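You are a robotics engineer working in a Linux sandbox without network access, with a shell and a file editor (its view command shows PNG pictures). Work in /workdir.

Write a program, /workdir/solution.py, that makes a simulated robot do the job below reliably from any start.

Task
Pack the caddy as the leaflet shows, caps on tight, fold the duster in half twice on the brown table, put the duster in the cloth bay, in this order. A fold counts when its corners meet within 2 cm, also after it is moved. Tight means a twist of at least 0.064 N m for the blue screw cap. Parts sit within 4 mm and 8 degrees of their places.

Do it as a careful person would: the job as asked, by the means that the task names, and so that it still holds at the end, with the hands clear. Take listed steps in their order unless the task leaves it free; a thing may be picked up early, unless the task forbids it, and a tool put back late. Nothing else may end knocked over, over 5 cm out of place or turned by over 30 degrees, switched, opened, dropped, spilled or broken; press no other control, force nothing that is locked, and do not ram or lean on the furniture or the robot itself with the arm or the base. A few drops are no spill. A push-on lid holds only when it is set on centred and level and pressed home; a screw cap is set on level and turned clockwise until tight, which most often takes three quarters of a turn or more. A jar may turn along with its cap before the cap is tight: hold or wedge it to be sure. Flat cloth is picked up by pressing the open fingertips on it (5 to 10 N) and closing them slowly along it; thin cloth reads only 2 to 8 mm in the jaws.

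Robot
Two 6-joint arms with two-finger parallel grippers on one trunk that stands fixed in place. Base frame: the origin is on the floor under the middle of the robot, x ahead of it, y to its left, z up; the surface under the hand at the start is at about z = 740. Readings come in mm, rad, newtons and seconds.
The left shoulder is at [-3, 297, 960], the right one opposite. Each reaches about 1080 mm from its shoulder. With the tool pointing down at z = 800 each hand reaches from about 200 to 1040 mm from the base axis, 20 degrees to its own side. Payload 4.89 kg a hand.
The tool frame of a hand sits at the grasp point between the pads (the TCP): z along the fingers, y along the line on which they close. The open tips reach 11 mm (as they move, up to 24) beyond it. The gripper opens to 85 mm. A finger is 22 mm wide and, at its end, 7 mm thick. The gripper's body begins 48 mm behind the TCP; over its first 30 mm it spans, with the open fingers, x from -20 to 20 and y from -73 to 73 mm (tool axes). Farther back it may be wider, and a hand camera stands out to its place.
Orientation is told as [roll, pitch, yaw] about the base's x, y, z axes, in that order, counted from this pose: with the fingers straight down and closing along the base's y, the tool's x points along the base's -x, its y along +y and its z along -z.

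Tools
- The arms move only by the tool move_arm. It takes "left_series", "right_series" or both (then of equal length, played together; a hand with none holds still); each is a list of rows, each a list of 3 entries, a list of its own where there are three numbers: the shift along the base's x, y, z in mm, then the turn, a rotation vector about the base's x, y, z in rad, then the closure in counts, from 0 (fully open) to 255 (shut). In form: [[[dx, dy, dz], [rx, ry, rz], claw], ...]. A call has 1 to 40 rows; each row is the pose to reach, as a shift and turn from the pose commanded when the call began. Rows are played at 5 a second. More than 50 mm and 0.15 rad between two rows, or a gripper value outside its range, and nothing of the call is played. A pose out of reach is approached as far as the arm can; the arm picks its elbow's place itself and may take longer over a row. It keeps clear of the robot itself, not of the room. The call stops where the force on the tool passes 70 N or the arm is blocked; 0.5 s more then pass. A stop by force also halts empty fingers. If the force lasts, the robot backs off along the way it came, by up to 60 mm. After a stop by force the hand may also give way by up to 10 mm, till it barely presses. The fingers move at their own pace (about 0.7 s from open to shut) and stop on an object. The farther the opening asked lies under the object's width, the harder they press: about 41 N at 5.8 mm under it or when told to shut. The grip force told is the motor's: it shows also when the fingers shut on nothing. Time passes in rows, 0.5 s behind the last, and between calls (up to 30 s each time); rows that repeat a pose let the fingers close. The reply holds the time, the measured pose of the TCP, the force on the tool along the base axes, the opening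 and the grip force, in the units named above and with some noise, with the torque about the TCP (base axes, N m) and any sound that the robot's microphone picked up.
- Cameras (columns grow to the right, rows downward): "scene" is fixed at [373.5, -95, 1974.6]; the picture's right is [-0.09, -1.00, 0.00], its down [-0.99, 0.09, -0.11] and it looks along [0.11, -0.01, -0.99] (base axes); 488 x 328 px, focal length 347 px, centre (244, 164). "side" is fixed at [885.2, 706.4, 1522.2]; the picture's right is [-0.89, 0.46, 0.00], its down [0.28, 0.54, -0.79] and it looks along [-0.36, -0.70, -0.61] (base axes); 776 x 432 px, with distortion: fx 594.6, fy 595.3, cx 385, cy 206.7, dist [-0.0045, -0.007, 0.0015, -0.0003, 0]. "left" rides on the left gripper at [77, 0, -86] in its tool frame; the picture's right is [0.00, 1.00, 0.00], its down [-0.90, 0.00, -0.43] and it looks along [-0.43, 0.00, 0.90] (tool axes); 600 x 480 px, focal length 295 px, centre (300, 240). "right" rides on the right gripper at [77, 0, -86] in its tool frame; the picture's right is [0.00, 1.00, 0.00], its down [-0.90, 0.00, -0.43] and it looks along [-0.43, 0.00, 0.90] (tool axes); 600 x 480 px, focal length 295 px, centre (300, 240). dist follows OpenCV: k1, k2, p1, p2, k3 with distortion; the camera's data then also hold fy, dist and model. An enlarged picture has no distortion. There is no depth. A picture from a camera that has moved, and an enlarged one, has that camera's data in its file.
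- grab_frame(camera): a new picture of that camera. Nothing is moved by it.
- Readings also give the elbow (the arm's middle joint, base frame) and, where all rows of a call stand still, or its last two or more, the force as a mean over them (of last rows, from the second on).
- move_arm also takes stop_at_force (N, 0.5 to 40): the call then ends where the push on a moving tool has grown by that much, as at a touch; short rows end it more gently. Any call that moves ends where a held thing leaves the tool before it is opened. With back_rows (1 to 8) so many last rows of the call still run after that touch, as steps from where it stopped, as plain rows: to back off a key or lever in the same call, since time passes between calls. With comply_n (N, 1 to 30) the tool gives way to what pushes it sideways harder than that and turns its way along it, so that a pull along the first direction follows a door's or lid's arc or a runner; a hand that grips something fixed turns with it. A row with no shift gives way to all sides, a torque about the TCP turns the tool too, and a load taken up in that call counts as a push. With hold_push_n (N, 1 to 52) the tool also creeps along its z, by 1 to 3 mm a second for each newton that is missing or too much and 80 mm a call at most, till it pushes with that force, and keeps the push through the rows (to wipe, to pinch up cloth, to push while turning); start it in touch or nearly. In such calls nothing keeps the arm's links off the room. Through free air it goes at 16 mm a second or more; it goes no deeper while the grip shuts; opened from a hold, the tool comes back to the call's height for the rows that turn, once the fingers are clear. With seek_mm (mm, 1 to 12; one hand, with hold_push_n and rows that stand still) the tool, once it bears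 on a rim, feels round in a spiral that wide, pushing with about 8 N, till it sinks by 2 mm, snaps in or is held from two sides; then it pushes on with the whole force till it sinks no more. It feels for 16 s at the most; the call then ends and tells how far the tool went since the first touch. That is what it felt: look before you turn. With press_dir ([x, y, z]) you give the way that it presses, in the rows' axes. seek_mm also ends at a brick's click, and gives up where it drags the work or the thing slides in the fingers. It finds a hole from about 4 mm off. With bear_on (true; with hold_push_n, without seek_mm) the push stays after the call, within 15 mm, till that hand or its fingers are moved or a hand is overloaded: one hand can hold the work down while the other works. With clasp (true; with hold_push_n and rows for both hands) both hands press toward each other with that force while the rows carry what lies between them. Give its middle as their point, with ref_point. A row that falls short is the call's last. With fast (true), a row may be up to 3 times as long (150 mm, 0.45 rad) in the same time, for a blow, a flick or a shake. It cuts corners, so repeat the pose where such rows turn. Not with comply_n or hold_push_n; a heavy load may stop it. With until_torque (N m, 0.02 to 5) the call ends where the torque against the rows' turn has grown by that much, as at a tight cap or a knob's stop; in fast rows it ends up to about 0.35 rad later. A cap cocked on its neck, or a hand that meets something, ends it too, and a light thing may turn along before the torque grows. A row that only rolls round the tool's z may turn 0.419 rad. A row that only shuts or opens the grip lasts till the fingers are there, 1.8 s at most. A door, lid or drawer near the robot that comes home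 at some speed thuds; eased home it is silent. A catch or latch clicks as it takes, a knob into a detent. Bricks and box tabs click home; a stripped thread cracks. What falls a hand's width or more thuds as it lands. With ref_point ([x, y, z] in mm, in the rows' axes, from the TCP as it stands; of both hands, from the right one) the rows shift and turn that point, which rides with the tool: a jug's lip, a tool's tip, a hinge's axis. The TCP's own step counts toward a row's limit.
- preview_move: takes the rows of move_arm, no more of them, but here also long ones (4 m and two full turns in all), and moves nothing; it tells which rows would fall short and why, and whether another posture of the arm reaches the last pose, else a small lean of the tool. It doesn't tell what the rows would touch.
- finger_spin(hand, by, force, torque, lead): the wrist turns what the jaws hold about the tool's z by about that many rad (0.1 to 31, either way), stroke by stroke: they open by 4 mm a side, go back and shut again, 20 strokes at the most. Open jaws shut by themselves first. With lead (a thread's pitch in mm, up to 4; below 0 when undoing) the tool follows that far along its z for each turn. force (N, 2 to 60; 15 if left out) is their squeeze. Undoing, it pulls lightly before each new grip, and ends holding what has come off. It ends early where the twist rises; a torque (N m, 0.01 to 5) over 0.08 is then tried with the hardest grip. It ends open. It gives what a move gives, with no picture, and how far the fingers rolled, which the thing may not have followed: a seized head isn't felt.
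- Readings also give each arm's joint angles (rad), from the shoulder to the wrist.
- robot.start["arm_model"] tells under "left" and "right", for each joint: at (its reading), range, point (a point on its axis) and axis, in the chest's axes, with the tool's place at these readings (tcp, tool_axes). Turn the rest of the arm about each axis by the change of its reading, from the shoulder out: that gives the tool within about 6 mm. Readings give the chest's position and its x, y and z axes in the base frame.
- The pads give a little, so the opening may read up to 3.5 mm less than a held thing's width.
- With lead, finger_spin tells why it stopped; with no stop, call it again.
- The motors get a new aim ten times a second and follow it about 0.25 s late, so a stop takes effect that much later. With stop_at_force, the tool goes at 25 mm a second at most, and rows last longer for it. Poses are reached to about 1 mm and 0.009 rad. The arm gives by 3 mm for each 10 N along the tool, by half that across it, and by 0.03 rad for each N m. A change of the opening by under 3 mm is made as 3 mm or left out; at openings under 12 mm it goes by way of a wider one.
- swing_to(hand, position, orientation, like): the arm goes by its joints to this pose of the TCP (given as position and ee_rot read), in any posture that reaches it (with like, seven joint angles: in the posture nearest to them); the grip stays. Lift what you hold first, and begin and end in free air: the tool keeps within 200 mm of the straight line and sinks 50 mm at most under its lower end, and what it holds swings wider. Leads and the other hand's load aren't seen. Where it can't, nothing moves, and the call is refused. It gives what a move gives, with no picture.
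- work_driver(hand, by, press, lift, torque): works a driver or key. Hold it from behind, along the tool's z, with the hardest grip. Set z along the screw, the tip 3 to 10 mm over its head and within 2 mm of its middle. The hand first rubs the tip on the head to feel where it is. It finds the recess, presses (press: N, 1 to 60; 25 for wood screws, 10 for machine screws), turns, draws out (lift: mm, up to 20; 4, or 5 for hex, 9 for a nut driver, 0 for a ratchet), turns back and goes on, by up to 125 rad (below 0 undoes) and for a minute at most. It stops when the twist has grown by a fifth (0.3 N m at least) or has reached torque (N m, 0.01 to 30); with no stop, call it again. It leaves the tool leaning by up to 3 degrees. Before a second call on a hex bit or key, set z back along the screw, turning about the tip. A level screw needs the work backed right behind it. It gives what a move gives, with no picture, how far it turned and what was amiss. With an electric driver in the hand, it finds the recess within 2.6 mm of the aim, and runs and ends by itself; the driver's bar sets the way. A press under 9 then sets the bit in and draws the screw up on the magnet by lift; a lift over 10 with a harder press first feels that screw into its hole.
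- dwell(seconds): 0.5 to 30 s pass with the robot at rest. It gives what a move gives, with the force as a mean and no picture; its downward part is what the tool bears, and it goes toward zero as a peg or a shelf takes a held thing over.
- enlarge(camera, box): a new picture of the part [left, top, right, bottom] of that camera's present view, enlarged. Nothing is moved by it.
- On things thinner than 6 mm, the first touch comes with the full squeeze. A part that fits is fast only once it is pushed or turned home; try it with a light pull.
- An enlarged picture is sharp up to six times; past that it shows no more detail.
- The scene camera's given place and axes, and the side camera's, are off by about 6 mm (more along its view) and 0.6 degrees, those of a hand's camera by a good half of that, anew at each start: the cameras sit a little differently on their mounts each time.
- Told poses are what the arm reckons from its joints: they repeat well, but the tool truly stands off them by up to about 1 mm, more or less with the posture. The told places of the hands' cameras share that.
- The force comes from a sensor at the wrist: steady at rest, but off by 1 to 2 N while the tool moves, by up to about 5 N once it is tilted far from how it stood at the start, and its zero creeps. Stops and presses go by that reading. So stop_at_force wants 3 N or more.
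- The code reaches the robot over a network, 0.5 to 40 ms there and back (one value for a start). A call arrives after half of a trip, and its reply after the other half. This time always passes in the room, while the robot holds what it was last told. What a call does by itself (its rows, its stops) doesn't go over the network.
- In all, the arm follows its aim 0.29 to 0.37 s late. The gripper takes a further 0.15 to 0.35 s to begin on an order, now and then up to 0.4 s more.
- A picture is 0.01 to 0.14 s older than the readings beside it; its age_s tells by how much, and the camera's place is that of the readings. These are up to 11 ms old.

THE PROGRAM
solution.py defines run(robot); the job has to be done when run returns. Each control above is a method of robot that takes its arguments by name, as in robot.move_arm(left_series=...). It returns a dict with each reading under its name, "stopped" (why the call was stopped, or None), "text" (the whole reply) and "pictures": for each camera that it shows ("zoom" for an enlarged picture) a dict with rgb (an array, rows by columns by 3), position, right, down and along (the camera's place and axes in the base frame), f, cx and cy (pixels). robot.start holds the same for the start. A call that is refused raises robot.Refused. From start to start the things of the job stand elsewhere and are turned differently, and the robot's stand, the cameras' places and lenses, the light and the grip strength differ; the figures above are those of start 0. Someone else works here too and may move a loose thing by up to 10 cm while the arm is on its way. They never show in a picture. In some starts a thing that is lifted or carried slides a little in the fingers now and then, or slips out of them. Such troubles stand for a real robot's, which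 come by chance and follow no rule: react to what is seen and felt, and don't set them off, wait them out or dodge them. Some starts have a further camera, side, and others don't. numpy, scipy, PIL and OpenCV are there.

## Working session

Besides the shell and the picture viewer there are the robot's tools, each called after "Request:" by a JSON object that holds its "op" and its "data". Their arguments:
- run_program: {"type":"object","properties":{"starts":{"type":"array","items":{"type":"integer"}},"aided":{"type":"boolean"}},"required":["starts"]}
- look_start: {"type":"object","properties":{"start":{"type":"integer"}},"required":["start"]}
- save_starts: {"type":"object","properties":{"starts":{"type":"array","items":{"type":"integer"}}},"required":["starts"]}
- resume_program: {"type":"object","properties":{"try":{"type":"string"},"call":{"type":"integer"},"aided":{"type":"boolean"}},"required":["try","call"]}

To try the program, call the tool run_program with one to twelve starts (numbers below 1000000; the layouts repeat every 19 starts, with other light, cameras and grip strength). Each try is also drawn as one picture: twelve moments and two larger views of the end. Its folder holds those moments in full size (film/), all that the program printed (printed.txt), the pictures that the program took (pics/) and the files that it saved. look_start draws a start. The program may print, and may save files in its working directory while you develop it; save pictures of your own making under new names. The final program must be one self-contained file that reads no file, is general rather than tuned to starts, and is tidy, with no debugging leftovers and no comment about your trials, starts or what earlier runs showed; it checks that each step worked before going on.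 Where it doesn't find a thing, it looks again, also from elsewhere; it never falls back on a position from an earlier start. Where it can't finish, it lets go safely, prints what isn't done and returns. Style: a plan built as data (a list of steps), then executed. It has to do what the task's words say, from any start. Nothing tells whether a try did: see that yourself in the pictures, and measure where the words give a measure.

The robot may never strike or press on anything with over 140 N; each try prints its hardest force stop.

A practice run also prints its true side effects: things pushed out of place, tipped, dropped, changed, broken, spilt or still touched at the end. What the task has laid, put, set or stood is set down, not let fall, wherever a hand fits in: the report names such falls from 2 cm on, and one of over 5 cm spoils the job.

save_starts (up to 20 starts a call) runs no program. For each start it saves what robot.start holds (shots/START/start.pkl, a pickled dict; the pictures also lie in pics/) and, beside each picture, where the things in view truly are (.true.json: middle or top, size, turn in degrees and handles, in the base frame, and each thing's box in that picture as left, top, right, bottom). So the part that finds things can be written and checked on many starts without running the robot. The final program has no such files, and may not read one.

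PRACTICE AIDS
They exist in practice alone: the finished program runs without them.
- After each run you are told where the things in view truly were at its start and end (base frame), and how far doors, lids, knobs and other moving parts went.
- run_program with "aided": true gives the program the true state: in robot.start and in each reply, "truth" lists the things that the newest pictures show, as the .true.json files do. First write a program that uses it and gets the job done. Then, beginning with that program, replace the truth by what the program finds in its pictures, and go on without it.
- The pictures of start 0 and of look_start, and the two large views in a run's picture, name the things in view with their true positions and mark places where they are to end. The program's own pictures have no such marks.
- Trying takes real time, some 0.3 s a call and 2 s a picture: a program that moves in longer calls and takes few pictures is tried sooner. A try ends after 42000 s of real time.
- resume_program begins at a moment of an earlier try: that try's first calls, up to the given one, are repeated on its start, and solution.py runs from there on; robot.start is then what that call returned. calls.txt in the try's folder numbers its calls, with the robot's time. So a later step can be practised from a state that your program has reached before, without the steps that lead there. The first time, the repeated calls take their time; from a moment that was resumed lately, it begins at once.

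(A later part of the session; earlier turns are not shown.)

```bash
cd /workdir; cat dev/hooks.py dev/tr.py dev/resume.py dev/lib.py dev/vv.py tools/lg.sh tools/cl.sh; ls tools
```

```text
# ======================= development hooks (not part of the final program)
import pickle, time, functools, os
np.set_printoptions(precision=2,suppress=True,linewidth=170)
TN={'dropper bottle':'dropper bottle','spray can':'red spray can','dust blower':'dust blower','polish jar':'polish jar','swab tube':'swab tube','blue cap':'blue screw cap','red cap':'red snap cap','green cap':'green push cap','blue brush':'soft dusting brush','black brush':'stiff flux brush'}
LOG=open('log.txt','w'); TRUE={}; NCALL=[0]; NOW=[0.0]; T0=time.time(); DUMP=[]
def log(*a):
    print('[%d %.0fs]'%(NCALL[0],NOW[0]),*[('%.2f'%x if isinstance(x,(float,np.floating)) else x) for x in a],file=LOG,flush=True)
class Spy:
    def __init__(s,r):
        pickle.dump(r.start,open('start.pkl','wb')); s.r=r; s.start=r.start; s.Refused=r.Refused; s.note(r.start)
    def note(s,r):
        for t in r.get('truth') or []: TRUE[t['name']]=t
        NOW[0]=r.get('time_s',NOW[0])
    def __getattr__(s,n):
        def call(**k):
            r=getattr(s.r,n)(**k); NCALL[0]+=1; s.note(r)
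            opts={a:b for a,b in k.items() if 'series' not in a and a not in('camera','box')}
            extra=[l for l in r['text'].split('\n') if l and not l.startswith(('left_','right_','chest','time_s','right joints','left joints','taken','stopped','head pan')) and 'times; it has' not in l]
            if opts or r['stopped'] or extra:
                h='left' if 'left_series' in k and 'right_series' not in k else 'right'
                log('   ',n,opts,'->',(r['stopped'] or '').replace('the force on the tool changed by as much as was asked; the commanded pose now','TOUCH')[:110],extra or '',*([np.array(r[h+'_position']),'F',np.array(r[h+'_force']),'Tz',r[h+'_wrist_torque'][2],'w',r[h+'_opening']] if h+'_position' in r else []))
            return r
        return call
def brief(x):
    if isinstance(x,Pose): return 'P(%s ax %s)'%(x.p,x.axis)
    if isinstance(x,(float,np.floating)): return '%.2f'%x
    if isinstance(x,(tuple,list)): return '('+', '.join(brief(y) for y in x[:6])+')'
    if isinstance(x,View): return 'view'
    if isinstance(x,(Hand,Station,Lathe,Caddy,Part)): return getattr(x,'name','.')
    return str(x)[:90]
def trace(cls,*names):
    for n in names:
        def wrap(f,n=n):
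            @functools.wraps(f)
            def g(*a,**k):
                t=time.process_time()
                try: r=f(*a,**k)
                except Exception as e: log(n,[x for x in a if isinstance(x,str)],'RAISED',repr(e)); raise
                nm=[x for x in a if isinstance(x,str)]; tr=TRUE.get(TN.get(nm[0])) if nm else None
                log(n,*nm,'->',brief(r),('true %s t%s'%(tr['centre'],tr['tilt']) if tr else ''),'(%.1fs)'%(time.process_time()-t) if time.process_time()-t>1 else '')
                return r
            return g
        if cls is None: globals()[n]=wrap(globals()[n])
        else: setattr(cls,n,wrap(getattr(cls,n)))
def vdict(v):
    return dict(rgb=cv2.imencode('.png',v.rgb)[1],position=v.told.p,right=v.told.R[:,0],down=v.told.R[:,1],along=v.told.R[:,2],f=v.focal[0],cx=v.centre[0],cy=v.centre[1],cam=(v.camera.p,v.camera.R),hand=v.hand and (v.hand.p,v.hand.R),w=v.opening,call=getattr(v,'call',0),corners=TRUE.get('duster',{}).get('own_corners'))
VIEWS={}
_vi=View.__init__
def _init(s,*a,**k):
    _vi(s,*a,**k); s.call=NCALL[0]; VIEWS[s.call]=vdict(s)
View.__init__=_init
_fit=fit
def fit(views,shape,pose,freedoms,others=(),pivot=None):
    r=_fit(views,shape,pose,freedoms,others,pivot)
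    if len(views)==1 and views[0].focal[0]>296:
        v=views[0]; im=(255*(v.rgb/255.)**.75).astype(np.uint8)
        for u in v.project(visible_contour(v,shape,r[0],others)[0]): cv2.circle(im,(int(u[0]),int(u[1])),1,(0,255,255),-1)
        cv2.putText(im,'q%.2f'%r[1],(5,470),0,.6,(255,255,0),2); cv2.imwrite('fit_%03d_%s.jpg'%(v.call,'c' if shape is CADDY else '%d'%shape.height),im[...,::-1])
    return r
def save(st,tag='state'):
    pickle.dump(dict(caddy=st.caddy and (st.caddy.p,st.caddy.R),table=st.table and (st.table.p,st.table.R),wall=st.wall,front=st.front,far_end=st.far_end,mount=st.right.mount,parts={n:(p.pose and (p.pose.p,p.pose.R),p.packed) for n,p in st.parts.items()}),open(tag+'.pkl','wb'))
def done(st):
    save(st); pickle.dump(VIEWS,open('views.pkl','wb')); log('END real %.0fs'%(time.time()-T0))
def report(st):
    log('caddy',st.caddy.p,'yaw',math.degrees(rotvec(st.caddy.R)[2]),'wall',st.wall,'mount',st.right.mount,'true bay',TRUE.get('cloth bay',{}).get('top'))
    for n,p in st.parts.items():
        t=TRUE.get(TN[n]); c=None if p.pose is None else p.pose.out(EZ*p.shape.height/2)
        log('  ',n,c,'err',None if c is None or not t else c-t['centre'])
trace(Station,'find_again','find_caddy_again'); trace(Packer,'confirm','press_on','tighten','recover','move_to_stopover')
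def wrap_after(cls,n,f):
    o=getattr(cls,n)
    def g(s,*a,**k):
        r=o(s,*a,**k); f(s,r,*a); return r
    setattr(cls,n,g)
def tru(s,n,po):
    t=TRUE.get(TN[n]); return '%s t%s'%(po.out(EZ*s.parts[n].shape.height/2)-t['centre'],t['tilt']) if t else None
wrap_after(Packer,'look_again_at_hold',lambda s,r,*a: log('   hold',s.held,brief(s.right.pose@s.hold),'err',tru(s,s.held,s.right.pose@s.hold)))
wrap_after(Packer,'fit_held',lambda s,r,*a: log('      fit_held',a[2],r[0].p-a[1].p,'%.1fdeg'%degrees_between(r[0].axis,a[1].axis),r[1]))
wrap_after(Station,'follow_caddy',lambda s,r,*a: log('   caddy',s.caddy.p))
wrap_after(Packer,'note_hold',lambda s,r,*a: log('   held',s.held,'w',s.right.opening,'tool',brief(s.right.pose),'hold',brief(s.hold),'err',tru(s,s.held,s.right.pose@s.hold)))
wrap_after(Packer,'lower_onto',lambda s,r,*a: log('   lowered: above',s.above(a[0])))
wrap_after(Station,'gone',lambda s,r,*a: r and log('   GONE',r))
wrap_after(Station,'caddy_in_place',lambda s,r,*a: r or log('   CADDY NOT IN PLACE'))
wrap_after(Station,'refine',lambda s,r,*a: len(a[1])==1 and log('   refine',a[0],'score',r[1],'err',tru(s,a[0],r[0])))
def restore(robot,run,tag,cls=None):
    s=int(run.split('start')[1]); spy=Spy(robot); first=pickle.load(open(f'/workdir/shots/{s%19}/start.pkl','rb')) if s<19 else pickle.load(open(f'/workdir/runs/{run}/start.pkl','rb'))
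    if 'right_position' not in robot.start: now=robot.dwell(seconds=0.5)
    else: now=robot.start
    spy.start={**first,**{k:v for k,v in now.items() if k!='pictures'}}
    st=(cls or Packer)(spy); d=pickle.load(open(f'/workdir/runs/{run}/{tag}.pkl','rb'))
    st.caddy=Pose(*d['caddy']); st.table=Pose(*d.get('table',d['caddy'])); st.wall=d['wall']; st.right.mount=d['mount']; st.front=d.get('front',-316); st.far_end=d.get('far_end',622)
    for n,(po,pk) in d['parts'].items(): st.parts[n].pose=po and Pose(*po); st.parts[n].packed=pk
    return st
import sys,pickle,time,glob; sys.path.insert(0,'/workdir/tools'); from truth import truth; from mont import mont
exec(''.join(open(f).read() for f in sorted(glob.glob('/workdir/src/[1-8]*.py'))))
np.set_printoptions(precision=2,suppress=True,linewidth=170)
TN={'dropper bottle':'dropper bottle','spray can':'red spray can','dust blower':'dust blower','polish jar':'polish jar','swab tube':'swab tube','blue cap':'blue screw cap','red cap':'red snap cap','green cap':'green push cap','blue brush':'soft dusting brush','black brush':'stiff flux brush'}
class Obj: pass
def station(s):
    r=Obj(); r.start=pickle.load(open(f'/workdir/shots/{s%19}/start.pkl','rb')); return Station(r)
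def mkview(d,mount=None):
    p=dict(d); p['rgb']=cv2.imdecode(d['rgb'],1)
    v=View(p,np.zeros(6) if mount is None else mount,d['hand'] and Pose(*d['hand']),d['w'])
    if mount is None: v.camera=Pose(*d['cam']); v.eye=v.camera.p
    v.call=d['call']; return v
def views(run,mount=None):
    return {k:mkview(d,mount) for k,d in pickle.load(open(f'/workdir/runs/{run}/views.pkl','rb')).items()}
def load(run,tag='state'):
    st=station(int(run.split('start')[1])); d=pickle.load(open(f'/workdir/runs/{run}/{tag}.pkl','rb'))
    st.caddy=Pose(*d['caddy']); st.table=Pose(*d.get('table',d['caddy'])); st.wall=d['wall']; st.right.mount=d['mount']
    for n,(po,pk) in d['parts'].items():
        if n in st.parts: st.parts[n].pose=po and Pose(*po); st.parts[n].packed=pk
    return st
def draw(v,items,scale=1.0):
    im=cv2.resize(v.rgb,None,fx=scale,fy=scale,interpolation=cv2.INTER_CUBIC); im=(255*(im/255.)**.75).astype(np.uint8)
    for sh,po in items:
        for u in v.project(visible_contour(v,sh,po,())[0])*scale: cv2.circle(im,(int(u[0]),int(u[1])),1,(0,255,255),-1)
    return im
# vv.py tag cols w runs... : montage of the views logged under '## tag'
import sys,re; exec(open('/workdir/dev/lib.py').read())
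ims=[];ks=[]
for run in sys.argv[4:]:
    vs=pickle.load(open(f'/workdir/runs/{run}/views.pkl','rb'))
    for tag in sys.argv[1].split(','):
        for l in open(f'/workdir/runs/{run}/log.txt'):
            m=re.match(r'\[(\d+) .*## '+tag+' ',l)
            if m and int(m[1]) in vs: ims.append((255*(cv2.imdecode(vs[int(m[1])]['rgb'],1)/255.)**.8).astype(np.uint8)); ks.append(run[4:]+' '+tag)
mont(ims,'/workdir/view/b.png',int(sys.argv[2]),int(sys.argv[3]),ks)
#!/bin/bash
# lg.sh run [from] [to]
sed 's/ ax \[0\. 0\. 1\.\]//g; s/, .press_dir.: \[0, 0, -1\]//; s/stopped in row [0-9]* (right hand): //; s/  */ /g' /workdir/runs/$1/log.txt | awk -v a=${2:-0} -v b=${3:-9999} '{n=substr($1,2)+0; if(n>=a&&n<=b)print}' | cut -c1-${W:-210}
#!/bin/bash
cd /workdir; for r in runs/$1_*; do echo "== $r"; W=150 tools/lg.sh $(basename $r) | grep -v "move_arm {'\|sheet\|=====\|## seen\|caddy\|END" | cut -d' ' -f3- | sed 's/np.float64//g; s/, /,/g'; tail -1 $r/printed.txt; done
cl.sh
lg.sh
mont.py
truth.py
```

```bash
cd /workdir; for r in runs/028_*; do echo "== $r"; cat $r/printed.txt | cut -c1-160 | tail -14; done
```

```text
== runs/028_start0
FAILED stand the dust blower in its pocket the dust blower does not sit right
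FAILED stand the dust blower in its pocket the dust blower does not go into its place
FAILED stand the dust blower in its pocket the dust blower slipped out of the jaws
== runs/028_start1
FAILED stand the black brush in the right socket the hand cannot get at the black brush
FAILED stand the black brush in the right socket the hand cannot get at the black brush
FAILED stand the black brush in the right socket the hand cannot get at the black brush
FAILED stand the blue brush in the left socket the blue brush slipped out of the jaws
FAILED stand the blue brush in the left socket the blue brush does not go into its place
== runs/028_start10
== runs/028_start12
FAILED stand the black brush in the right socket the hand cannot get at the black brush
FAILED stand the black brush in the right socket the hand cannot get at the black brush
FAILED stand the black brush in the right socket the hand cannot get at the black brush
== runs/028_start16
== runs/028_start2
FAILED stand the black brush in the right socket the black brush does not go into its place
FAILED stand the black brush in the right socket the black brush could not be gripped
FAILED stand the black brush in the right socket the black brush does not go into its place
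FAILED stand the blue brush in the left socket the hand cannot get at the blue brush
FAILED stand the blue brush in the left socket the hand cannot get at the blue brush
FAILED stand the blue brush in the left socket the hand cannot get at the blue brush
== runs/028_start3
FAILED stand the spray can in its pocket the spray can slipped out of the jaws
FAILED stand the spray can in its pocket the spray can slipped out of the jaws
FAILED stand the blue brush in the left socket the blue brush slipped out of the jaws
== runs/028_start4
FAILED stand the black brush in the right socket the black brush could not be gripped
FAILED stand the black brush in the right socket the black brush could not be gripped
FAILED stand the black brush in the right socket the black brush could not be gripped
== runs/028_start5
  File "<frozen runpy>", line 88, in _run_code
  File "solution.py", line 1895, in run
    try: steps(st,PLAN)
         ~~~~~^^^^^^^^^
  File "solution.py", line 1892, in steps
    PEEK[0]=None; st.find_duster(300,8); log('## end',(st.caddy@Pose(CADDY.BAY)).into(TRUE['duster']['centre']))
                  ~~~~~~~~~~~~~~^^^^^^^
  File "solution.py", line 1820, in g
    r=o(s,*a,**k); f(s,r,*a); return r
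  File "solution.py", line 1575, in find_duster
    raise Failed("the duster was not found")
<run_path>.Failed: the duster was not found
== runs/028_start6
FAILED stand the black brush in the right socket the hand cannot get at the black brush
FAILED stand the black brush in the right socket the hand cannot get at the black brush
FAILED stand the black brush in the right socket the hand cannot get at the black brush
== runs/028_start7
FAILED stand the black brush in the right socket the hand cannot get at the black brush
FAILED stand the black brush in the right socket the hand cannot get at the black brush
FAILED stand the black brush in the right socket the hand cannot get at the black brush
== runs/028_start8
FAILED stand the dust blower in its pocket the dust blower does not sit right
FAILED stand the dust blower in its pocket the dust blower slipped out of the jaws
FAILED stand the dust blower in its pocket the dust blower slipped out of the jaws
FAILED press the red cap on the spray can the caddy has been moved
FAILED screw the blue cap on the dropper bottle the blue cap slipped out of the jaws
FAILED screw the blue cap on the dropper bottle the blue cap did not get tight
FAILED screw the blue cap on the dropper bottle the right hand did not get there: the pose was out of reach
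FAILED stand the black brush in the right socket the black brush could not be gripped
FAILED stand the black brush in the right socket the black brush could not be gripped
FAILED stand the black brush in the right socket the black brush could not be gripped
FAILED stand the blue brush in the left socket the blue brush could not be gripped
FAILED stand the blue brush in the left socket the blue brush could not be gripped
FAILED stand the blue brush in the left socket the blue brush could not be gripped
```

```bash
cd /workdir; ls runs/028_start0 | grep -v "^fit_" | tr '\n' ' '; ls runs/028_start0/film; ls shots/0 shots/0/pics; cat tools/truth.py tools/mont.py
```

```text
calls.txt duster_024.pkl duster_039.pkl duster_054.pkl duster_173.pkl duster_188.pkl duster_211.pkl duster_229.pkl duster_308.pkl duster_339.pkl duster_370.pkl duster_388.pkl duster_402.pkl duster_412.pkl duster_426.pkl duster_429.pkl duster_435.pkl film film.png log.txt pics printed.txt solution.py start.pkl state.pkl state_024.pkl state_039.pkl state_054.pkl state_173.pkl state_188.pkl state_211.pkl state_229.pkl state_308.pkl state_339.pkl state_370.pkl state_388.pkl state_402.pkl state_412.pkl state_426.pkl state_429.pkl state_435.pkl views.pkl 00_0s.png
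01_29s.png
02_82s.png
03_110s.png
04_142s.png
05_189s.png
06_305s.png
07_386s.png
08_481s.png
09_593s.png
10_824s.png
11_961s.png
shots/0:
pics
start.pkl

shots/0/pics:
000_left.json
000_left.png
000_left.true.json
000_right.json
000_right.png
000_right.true.json
000_scene.json
000_scene.png
000_scene.true.json
000_side.json
000_side.png
000_side.true.json
import json,glob
def truth(s):
    T={}
    for f in glob.glob(f'/workdir/shots/{s}/pics/000_*.true.json'):
        for o in json.load(open(f))['things']:
            T.setdefault(o['name'],o)
    return T
if __name__=='__main__':
    import pickle
    names=['dropper bottle','red spray can','dust blower','polish jar','swab tube','soft dusting brush','blue screw cap','red snap cap','green push cap','duster','teal caddy','brown table','cleaning kit leaflet']
    print(names)
    for s in range(19):
        T=truth(s)
        d=pickle.load(open(f'/workdir/shots/{s}/start.pkl','rb'))
        print(s,len(d['pictures']),' | '.join((lambda o:'%d,%d'%tuple(o.get('centre',o.get('top'))[:2])+('/%d'%o['yaw'] if n in('soft dusting brush','teal caddy','cleaning kit leaflet') else ''))(T[n]) if n in T else '-' for n in names))
    for s in range(19):
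        T=truth(s); print(s,[c[:3] for c in T['duster']['own_corners']],T['duster']['top_z'],set(T)-set(names), [ (n,T[n]['foot_top_z'],T[n]['tilt']) for n in names[:5]+names[6:9] if n in T and (T[n]['foot_top_z'][0]!=740 or T[n]['tilt'])])
import sys
from PIL import Image, ImageDraw
def mont(ims,out,cols=3,w=600,labels=None):
    ims=[Image.open(i) if isinstance(i,str) else (i if isinstance(i,Image.Image) else Image.fromarray(i)) for i in ims]
    h=max(int(round(i.height*w/i.width)) for i in ims); rows=(len(ims)+cols-1)//cols
    W=Image.new('RGB',(w*min(cols,len(ims)),h*rows))
    for k,i in enumerate(ims):
        j=i.convert('RGB').resize((w,int(round(i.height*w/i.width))),Image.LANCZOS)
        if labels: ImageDraw.Draw(j).text((3,3),str(labels[k]),fill=(255,255,0))
        W.paste(j,((k%cols)*w,(k//cols)*h))
    W.save(out)
if __name__=='__main__':
    fs=sys.argv[4:]
    mont(fs,sys.argv[1],int(sys.argv[2]),int(sys.argv[3]),[f.split('/')[-1][:-4] for f in fs])
```

View /workdir/runs/028_start0/film.png

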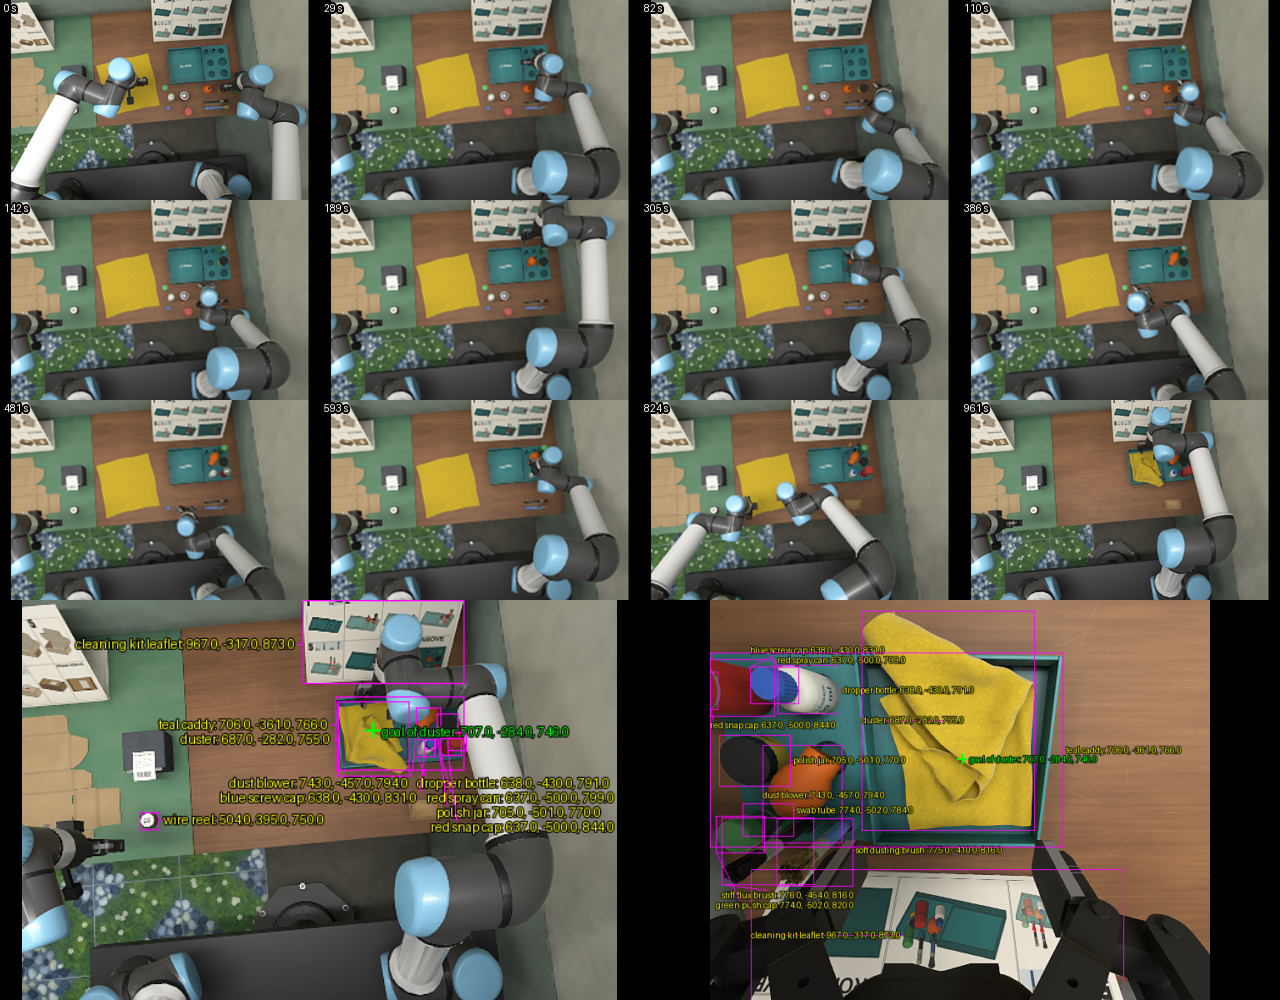

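```bash
cd /workdir; W=200 tools/lg.sh 028_start0 54 173 | grep -v "fit_held" | head -120
```

```text
[54 129s] confirm polish jar -> True true [709.0, -500.0, 770.0] t0 
[54 129s] ===== stand the dust blower in its pocket
[57 133s] refine dust blower score 0.81 err [-0.32 -1.12 -0.21] t0
[59 139s] move_arm {'stop_at_force': 5} -> [ 546.5 -384.7 795.7] F [-1.1 0.9 1.1] Tz 0.00 w 74.40
[62 142s] held dust blower w 46.00 tool P([ 547. -384.5 798. ] ax [ 0.26 -0.22 -0.94]) hold P([16.5 0.11 55.95] ax [-0.34 -0. -0.94]) err [-0.07 0.18 -0.21] t0
[64 146s] hold dust blower P([ 708.9 -429.24 775.08] ax [ 0.09 -0.07 0.99]) err [ 5.84 -4.38 -3.3 ] t0
[64 146s] caddy [ 708.27 -360.33 739.79]
[66 150s] move_arm {'stop_at_force': 4} -> TOUCH lies on the row's line, as far along as the tool got [ 700.5 -420.8 821.4] F [-1.6 0.4 1.1] Tz 0.03 w 46.00
[66 150s] lowered: above 15.23
[67 168s] move_arm {'hold_push_n': 10, 'seek_mm': 4} -> ['the right tool went since the first touch: [7.6, -7.7, -2.1]'] [ 707.5 -428.7 805.6] F [-8.9 4.3 12.1] Tz 0.01 w 46.40
[68 170s] move_arm {'hold_push_n': 1} -> [ 708.4 -430. 806.5] F [-3.3 1.9 3.1] Tz -0.03 w 46.40
[75 183s] confirm dust blower -> False true [712.0, -433.0, 806.0] t10 
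[75 183s] FAILED the dust blower does not sit right
[78 189s] recover -> None 
[78 189s] ===== stand the dust blower in its pocket
[82 195s] find_again dust blower -> None true [712.0, -433.0, 806.0] t10 
[85 201s] refine dust blower score 0.39 err [-7.5 5.41 13.79] t10
[87 206s] move_arm {'stop_at_force': 5} -> [ 701.6 -424.5 820. ] F [-1. 0.4 1.4] Tz 0.02 w 73.60
[90 210s] held dust blower w 44.90 tool P([ 701.6 -425.5 820.2] ax [ 0.27 -0.22 -0.94]) hold P([16.05 -0.01 54.2 ] ax [-0.34 0. -0.94]) err [-6.68 6.19 14.79] t10
[92 212s] hold dust blower P([ 708.49 -428.71 780.68]) err [-7.26 6.42 14.68] t10
[92 212s] caddy [ 704.71 -360.47 739.79]
[94 216s] move_arm {'stop_at_force': 4} -> TOUCH lies on the row's line, as far along as the tool got [ 702.3 -425.8 821.9] F [-1.1 0.3 1.3] Tz 0.03 w 44.90
[94 216s] lowered: above 19.70
[95 233s] move_arm {'hold_push_n': 10, 'seek_mm': 4} -> ['the right tool went since the first touch: [-7.4, -0.2, -3.5]'] [ 695. -426.1 818.4] F [2.5 2.7 6.6] Tz 0.06 w 44.90
[96 234s] move_arm {'hold_push_n': 1} -> [ 694.8 -425.9 818.4] F [2.3 2.5 1. ] Tz 0.02 w 44.40
[99 237s] hold dust blower P([ 705.83 -427.69 780.3 ] ax [-0.01 -0.01 1. ]) err [-6.56 6.01 14.29] t5
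[99 237s] caddy [ 704.44 -360.74 739.79]
[101 240s] move_arm {'stop_at_force': 4} -> TOUCH lies on the row's line, as far along as the tool got [ 701.8 -426.5 836.5] F [-0.5 0.5 1.2] Tz 0.00 w 44.40
[101 240s] lowered: above 34.30
[102 257s] move_arm {'hold_push_n': 10, 'seek_mm': 5} -> ['the right tool went since the first touch: [-5.8, 1.0, -3.4]'] [ 695.8 -425.1 832.9] F [-2.7 -0.5 9.3] Tz -0.04 w 44.90
[103 258s] move_arm {'hold_push_n': 1} -> [ 696.7 -424.4 833.2] F [-1.1 0.7 0.3] Tz 0.01 w 44.90
[106 261s] hold dust blower P([ 709.89 -432.96 781.46] ax [-0.11 0.09 0.99]) err [-7.13 5.87 13.93] t9
[106 261s] caddy [ 704.61 -360.85 739.79]
[108 264s] move_arm {'stop_at_force': 4} -> TOUCH lies on the row's line, as far along as the tool got [ 703. -426.9 835.2] F [-0.7 0.7 1.5] Tz 0.00 w 44.90
[108 264s] lowered: above 33.05
[109 281s] move_arm {'hold_push_n': 10, 'seek_mm': 6} -> ['the right tool went since the first touch: [-3.0, 5.0, -2.6]'] [ 700.1 -422. 832.2] F [-6.8 0.2 9. ] Tz -0.07 w 44.90
[110 283s] move_arm {'hold_push_n': 1} -> [ 701.4 -422.6 833.1] F [-1.1 0.6 1.4] Tz -0.01 w 44.90
[113 285s] hold dust blower P([ 707.8 -430.96 784.12] ax [-0.05 0.04 1. ]) err [-5.21 4.38 16.99] t9
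[113 285s] caddy [ 704.95 -360.87 739.79]
[115 288s] move_arm {'stop_at_force': 4} -> TOUCH lies on the row's line, as far along as the tool got [ 702.4 -426.8 833.9] F [-1. 0.6 0.9] Tz 0.01 w 44.90
[115 288s] lowered: above 35.51
[116 305s] move_arm {'hold_push_n': 10, 'seek_mm': 7} -> ['the right tool went since the first touch: [6.0, 1.3, -1.7]'] [ 708.4 -425.3 832.1] F [-2.8 1.6 7.5] Tz 0.02 w 44.90
[117 306s] move_arm {'hold_push_n': 1} -> [ 708.2 -426.2 832. ] F [-0.5 1.3 0.3] Tz -0.01 w 44.90
[118 307s] FAILED the dust blower does not go into its place
[121 311s] hold dust blower P([ 713.03 -432.51 764.22] ax [ 0.02 -0.01 1. ]) err [ 4.94 -2.04 -4.79] t1
[123 316s] move_arm {'stop_at_force': 3} -> TOUCH lies on the row's line, as far along as the tool got [ 692.6 -420.8 832.2] F [ 0. -0.1 0.8] Tz 0.00 w 44.90
[128 324s] recover -> None 
[128 324s] ===== stand the dust blower in its pocket
[131 330s] refine dust blower score 0.19 err [-40.41 8.26 21.79] t60
[135 338s] find_again dust blower -> None true [744.0, -437.0, 798.0] t60 
[138 344s] refine dust blower score 0.15 err [-40.35 8.53 21.79] t60
[142 351s] find_again dust blower -> None true [744.0, -437.0, 798.0] t60 
[145 358s] refine dust blower score 0.23 err [-35.79 10.06 21.79] t60
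[148 360s] refine dust blower score 0.20 err [-36.33 8.18 21.79] t60
[150 366s] move_arm {'stop_at_force': 5} -> [ 704.6 -426. 819.9] F [-0.6 0.6 1.2] Tz 0.00 w 74.00
[153 369s] held dust blower w 42.40 tool P([ 705.4 -426.2 823.6] ax [ 0.28 -0.22 -0.93]) hold P([18.21 0.31 57.07] ax [-0.36 -0. -0.93]) err [-32.75 12.87 22.79] t59
[154 371s] FAILED the dust blower slipped out of the jaws
[158 379s] recover -> None 
[158 379s] ===== stand the spray can in its pocket
[161 386s] refine spray can score 0.73 err [ 0.31 -1.1 -0.21] t0
[163 390s] move_arm {'stop_at_force': 5} -> [ 518.8 -244. 816.1] F [-0.8 0.8 0.7] Tz 0.01 w 64.80
[166 393s] held spray can w 44.90 tool P([ 517.7 -243.7 816.1] ax [ 0.22 -0.27 -0.94]) hold P([21.61 -0.41 73.35] ax [-0.34 -0. -0.94]) err [-0.52 -0.8 -0.21] t0
[168 398s] hold spray can P([ 637.68 -501.03 779.09] ax [-0. -0. 1.]) err [-0.4 -1.09 0.09] t1
[168 398s] caddy [ 704.63 -360.68 739.79]
[170 404s] move_arm {'stop_at_force': 4} -> TOUCH lies on the row's line, as far along as the tool got [ 633.9 -496.9 822.3] F [-0.7 1.1 1.1] Tz 0.00 w 44.90
[170 404s] lowered: above 0.20
[173 408s] confirm spray can -> True true [637.0, -500.0, 799.0] t0 
[173 408s] ===== stand the dropper bottle in its pocket
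```

```bash
cd /workdir; W=200 tools/lg.sh 028_start0 60 65; echo; W=220 tools/lg.sh 028_start8 40 130 | head -90; python tools/mont.py view/b.png 3 500 runs/028_start0/fit_057_112.jpg runs/028_start0/fit_062_112.jpg runs/028_start0/fit_064_112.jpg $(ls runs/028_start8/fit_*_112.jpg | head -3)
```

```text
[62 142s] fit_held 2 [-2.02 0.11 1.04] 1.7deg 0.46
[62 142s] held dust blower w 46.00 tool P([ 547. -384.5 798. ] ax [ 0.26 -0.22 -0.94]) hold P([16.5 0.11 55.95] ax [-0.34 -0. -0.94]) err [-0.07 0.18 -0.21] t0
[64 146s] fit_held 0 [-0.01 0.27 -0.03] 0.0deg 0.36
[64 146s] fit_held 4 [-1.99 -0.28 2.4 ] 0.0deg 0.40
[64 146s] fit_held 12 [ 0.43 -0.68 3.32] 6.6deg 0.61
[64 146s] hold dust blower P([ 708.9 -429.24 775.08] ax [ 0.09 -0.07 0.99]) err [ 5.84 -4.38 -3.3 ] t0
[64 146s] caddy [ 708.27 -360.33 739.79]

[40 117s] move_arm {'stop_at_force': 4} -> TOUCH lies on the row's line, as far along as the tool got [ 824.7 -543.7 805.5] F [0.9 1.5 4.1] Tz -0.07 w 31.20
[40 117s] lowered: above -0.01
[41 119s] move_arm {'hold_push_n': 1} -> [ 824.3 -543.5 807.2] F [0.9 1.3 2.5] Tz -0.07 w 31.20
[44 122s] confirm swab tube -> True true [827.0, -549.0, 784.0] t0 
[44 122s] ===== stand the polish jar in its pocket
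[47 127s] refine polish jar score 0.93 err [ 0.79 0.59 -0.56] t0
[49 130s] move_arm {'stop_at_force': 5} -> [ 597.8 -487.2 788.1] F [0.9 1.4 1.9] Tz -0.04 w 69.90
[52 134s] fit_held 2 [-0.06 0.58 0.13] 0.2deg 0.89
[52 134s] held polish jar w 50.80 tool P([ 597.7 -487.1 787.4] ax [ 0.17 -0.29 -0.94]) hold P([12.64 0.58 46.43] ax [-0.34 0. -0.94]) err [ 0.24 0.84 -0.56] t0
[54 137s] fit_held 0 [0.08 0.45 0.15] 0.0deg 0.90
[54 137s] fit_held 4 [0.06 0.45 0.22] 0.0deg 0.89
[54 137s] fit_held 12 [0.07 0.44 0.21] 0.0deg 0.90
[54 137s] hold polish jar P([ 758.92 -549.27 779.44] ax [-0. -0. 1.]) err [-0.11 0.7 -0.56] t0
[54 137s] caddy [ 759.24 -409.02 739.44]
[56 143s] move_arm {'stop_at_force': 4} -> TOUCH lies on the row's line, as far along as the tool got [ 757.5 -546.3 793.4] F [0.8 1.1 2. ] Tz -0.04 w 50.80
[56 143s] lowered: above 0.01
[59 147s] confirm polish jar -> True true [760.0, -550.0, 770.0] t0 
[59 147s] ===== stand the dust blower in its pocket
[62 151s] refine dust blower score 0.77 err [ 0.74 1.13 -0.56] t0
[64 156s] move_arm {'stop_at_force': 5} -> [ 600.6 -406. 795.6] F [1. 1. 1.9] Tz -0.03 w 74.40
[67 159s] fit_held 2 [-1.62 0.08 0.09] 2.0deg 0.41
[67 159s] held dust blower w 46.80 tool P([ 600.4 -405.5 797.7] ax [ 0.22 -0.27 -0.94]) hold P([16.25 0.08 56.1 ] ax [-0.34 0. -0.94]) err [ 0.08 0.41 -0.56] t1
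[69 164s] fit_held 0 [0.03 0.16 0.06] 0.0deg 0.37
[69 164s] fit_held 4 [-0.51 -0.01 0.9 ] 0.2deg 0.35
[69 164s] fit_held 12 [-1.14 1.1 4.14] 5.2deg 0.58
[69 164s] hold dust blower P([ 761.87 -477.96 774.57] ax [ 0.07 -0.06 1. ]) err [ 5.96 -3.24 -4.68] t1
[69 164s] caddy [ 758.97 -409.03 739.44]
[71 168s] move_arm {'stop_at_force': 4} -> TOUCH lies on the row's line, as far along as the tool got [ 749.1 -470.9 821.6] F [2.1 1.3 2. ] Tz -0.08 w 46.80
[71 168s] lowered: above 15.32
[72 185s] move_arm {'hold_push_n': 10, 'seek_mm': 4} -> ['the right tool went since the first touch: [3.1, -0.1, -6.0]'] [ 752.3 -471. 815.7] F [4.1 3.4 7.7] Tz -0.11 w 46.40
[73 187s] move_arm {'hold_push_n': 1} -> [ 751.3 -471.8 816.9] F [2.4 1.7 1.5] Tz -0.12 w 46.40
[80 200s] confirm dust blower -> False true [790.0, -507.0, 797.0] t62 
[80 200s] FAILED the dust blower does not sit right
[83 206s] recover -> None 
[83 206s] ===== stand the dust blower in its pocket
[87 212s] find_again dust blower -> None true [790.0, -507.0, 797.0] t62 
[90 218s] refine dust blower score 0.24 err [-17.86 13.64 22.44] t62
[93 221s] refine dust blower score 0.21 err [-16.6 14.6 22.44] t62
[95 226s] move_arm {'stop_at_force': 5} -> [ 770.5 -490. 820. ] F [1.4 1.3 2. ] Tz -0.05 w 74.00
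[98 229s] fit_held 2 [ 2.51 -0.01 -0.61] 2.1deg 0.29
[98 229s] held dust blower w 43.60 tool P([ 770.7 -489.8 820. ] ax [ 0.27 -0.22 -0.94]) hold P([15.99 -0.01 54.38] ax [-0.34 -0. -0.94]) err [-16.42 13.81 22.44] t62
[100 231s] fit_held 0 [-0.01 -0.08 -0.02] 0.0deg 0.18
[100 231s] fit_held 4 [5.86 0.3 0.27] 5.8deg 0.40
[100 231s] fit_held 12 [ 9.7 0.24 -0.99] 17.9deg 0.47
[100 231s] hold dust blower P([ 751.89 -470.58 776.02] ax [ 0.24 -0.2 0.95]) err [-10.94 8.41 16.33] t62
[100 231s] caddy [ 759.12 -409.21 739.44]
[102 236s] move_arm {'stop_at_force': 4} -> TOUCH lies on the row's line, as far along as the tool got [ 749.2 -469.4 824. ] F [3.6 1.1 3.2] Tz -0.24 w 42.80
[102 236s] lowered: above 19.95
[103 239s] move_arm {'hold_push_n': 10, 'seek_mm': 4} -> the held thing left the tool; the commanded pose is now the measured one ['the right tool went since the first touch: [0.6, -0.1, -7.5]'] [ 750.8 -469.9 815.4] F [
[103 239s] FAILED the dust blower slipped out of the jaws
[104 240s] move_arm {'hold_push_n': 1} -> [ 750.7 -469.8 817.6] F [3.3 1.8 2.9] Tz -0.24 w 41.20
[108 249s] recover -> None 
[108 249s] ===== stand the dust blower in its pocket
[112 255s] find_again dust blower -> None true [786.0, -496.0, 796.0] t66 
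[115 262s] refine dust blower score 0.21 err [-19.05 19.56 23.44] t66
[118 264s] refine dust blower score 0.21 err [-15.46 16.94 23.44] t66
[120 270s] move_arm {'stop_at_force': 5} -> [ 767.7 -476.4 819.2] F [1.5 1.5 2. ] Tz -0.05 w 74.00
[122 273s] move_arm {} -> the held thing left the tool; the commanded pose is now the measured one [ 767.3 -476.7 820.7] F [0.7 0.4 3.7] Tz -0.04 w 42.80
[123 273s] fit_held 2 [0.41 0.48 0.52] 0.1deg 0.27
[123 273s] held dust blower w 42.80 tool P([ 767.3 -476.7 820.7] ax [ 0.26 -0.22 -0.94]) hold P([15.66 0.48 55.23] ax [-0.34 0. -0.94]) err [-18.31 14.12 24.44] t66
[124 275s] FAILED the dust blower slipped out of the jaws
[128 283s] recover -> None 
[128 283s] ===== stand the spray can in its pocket
```

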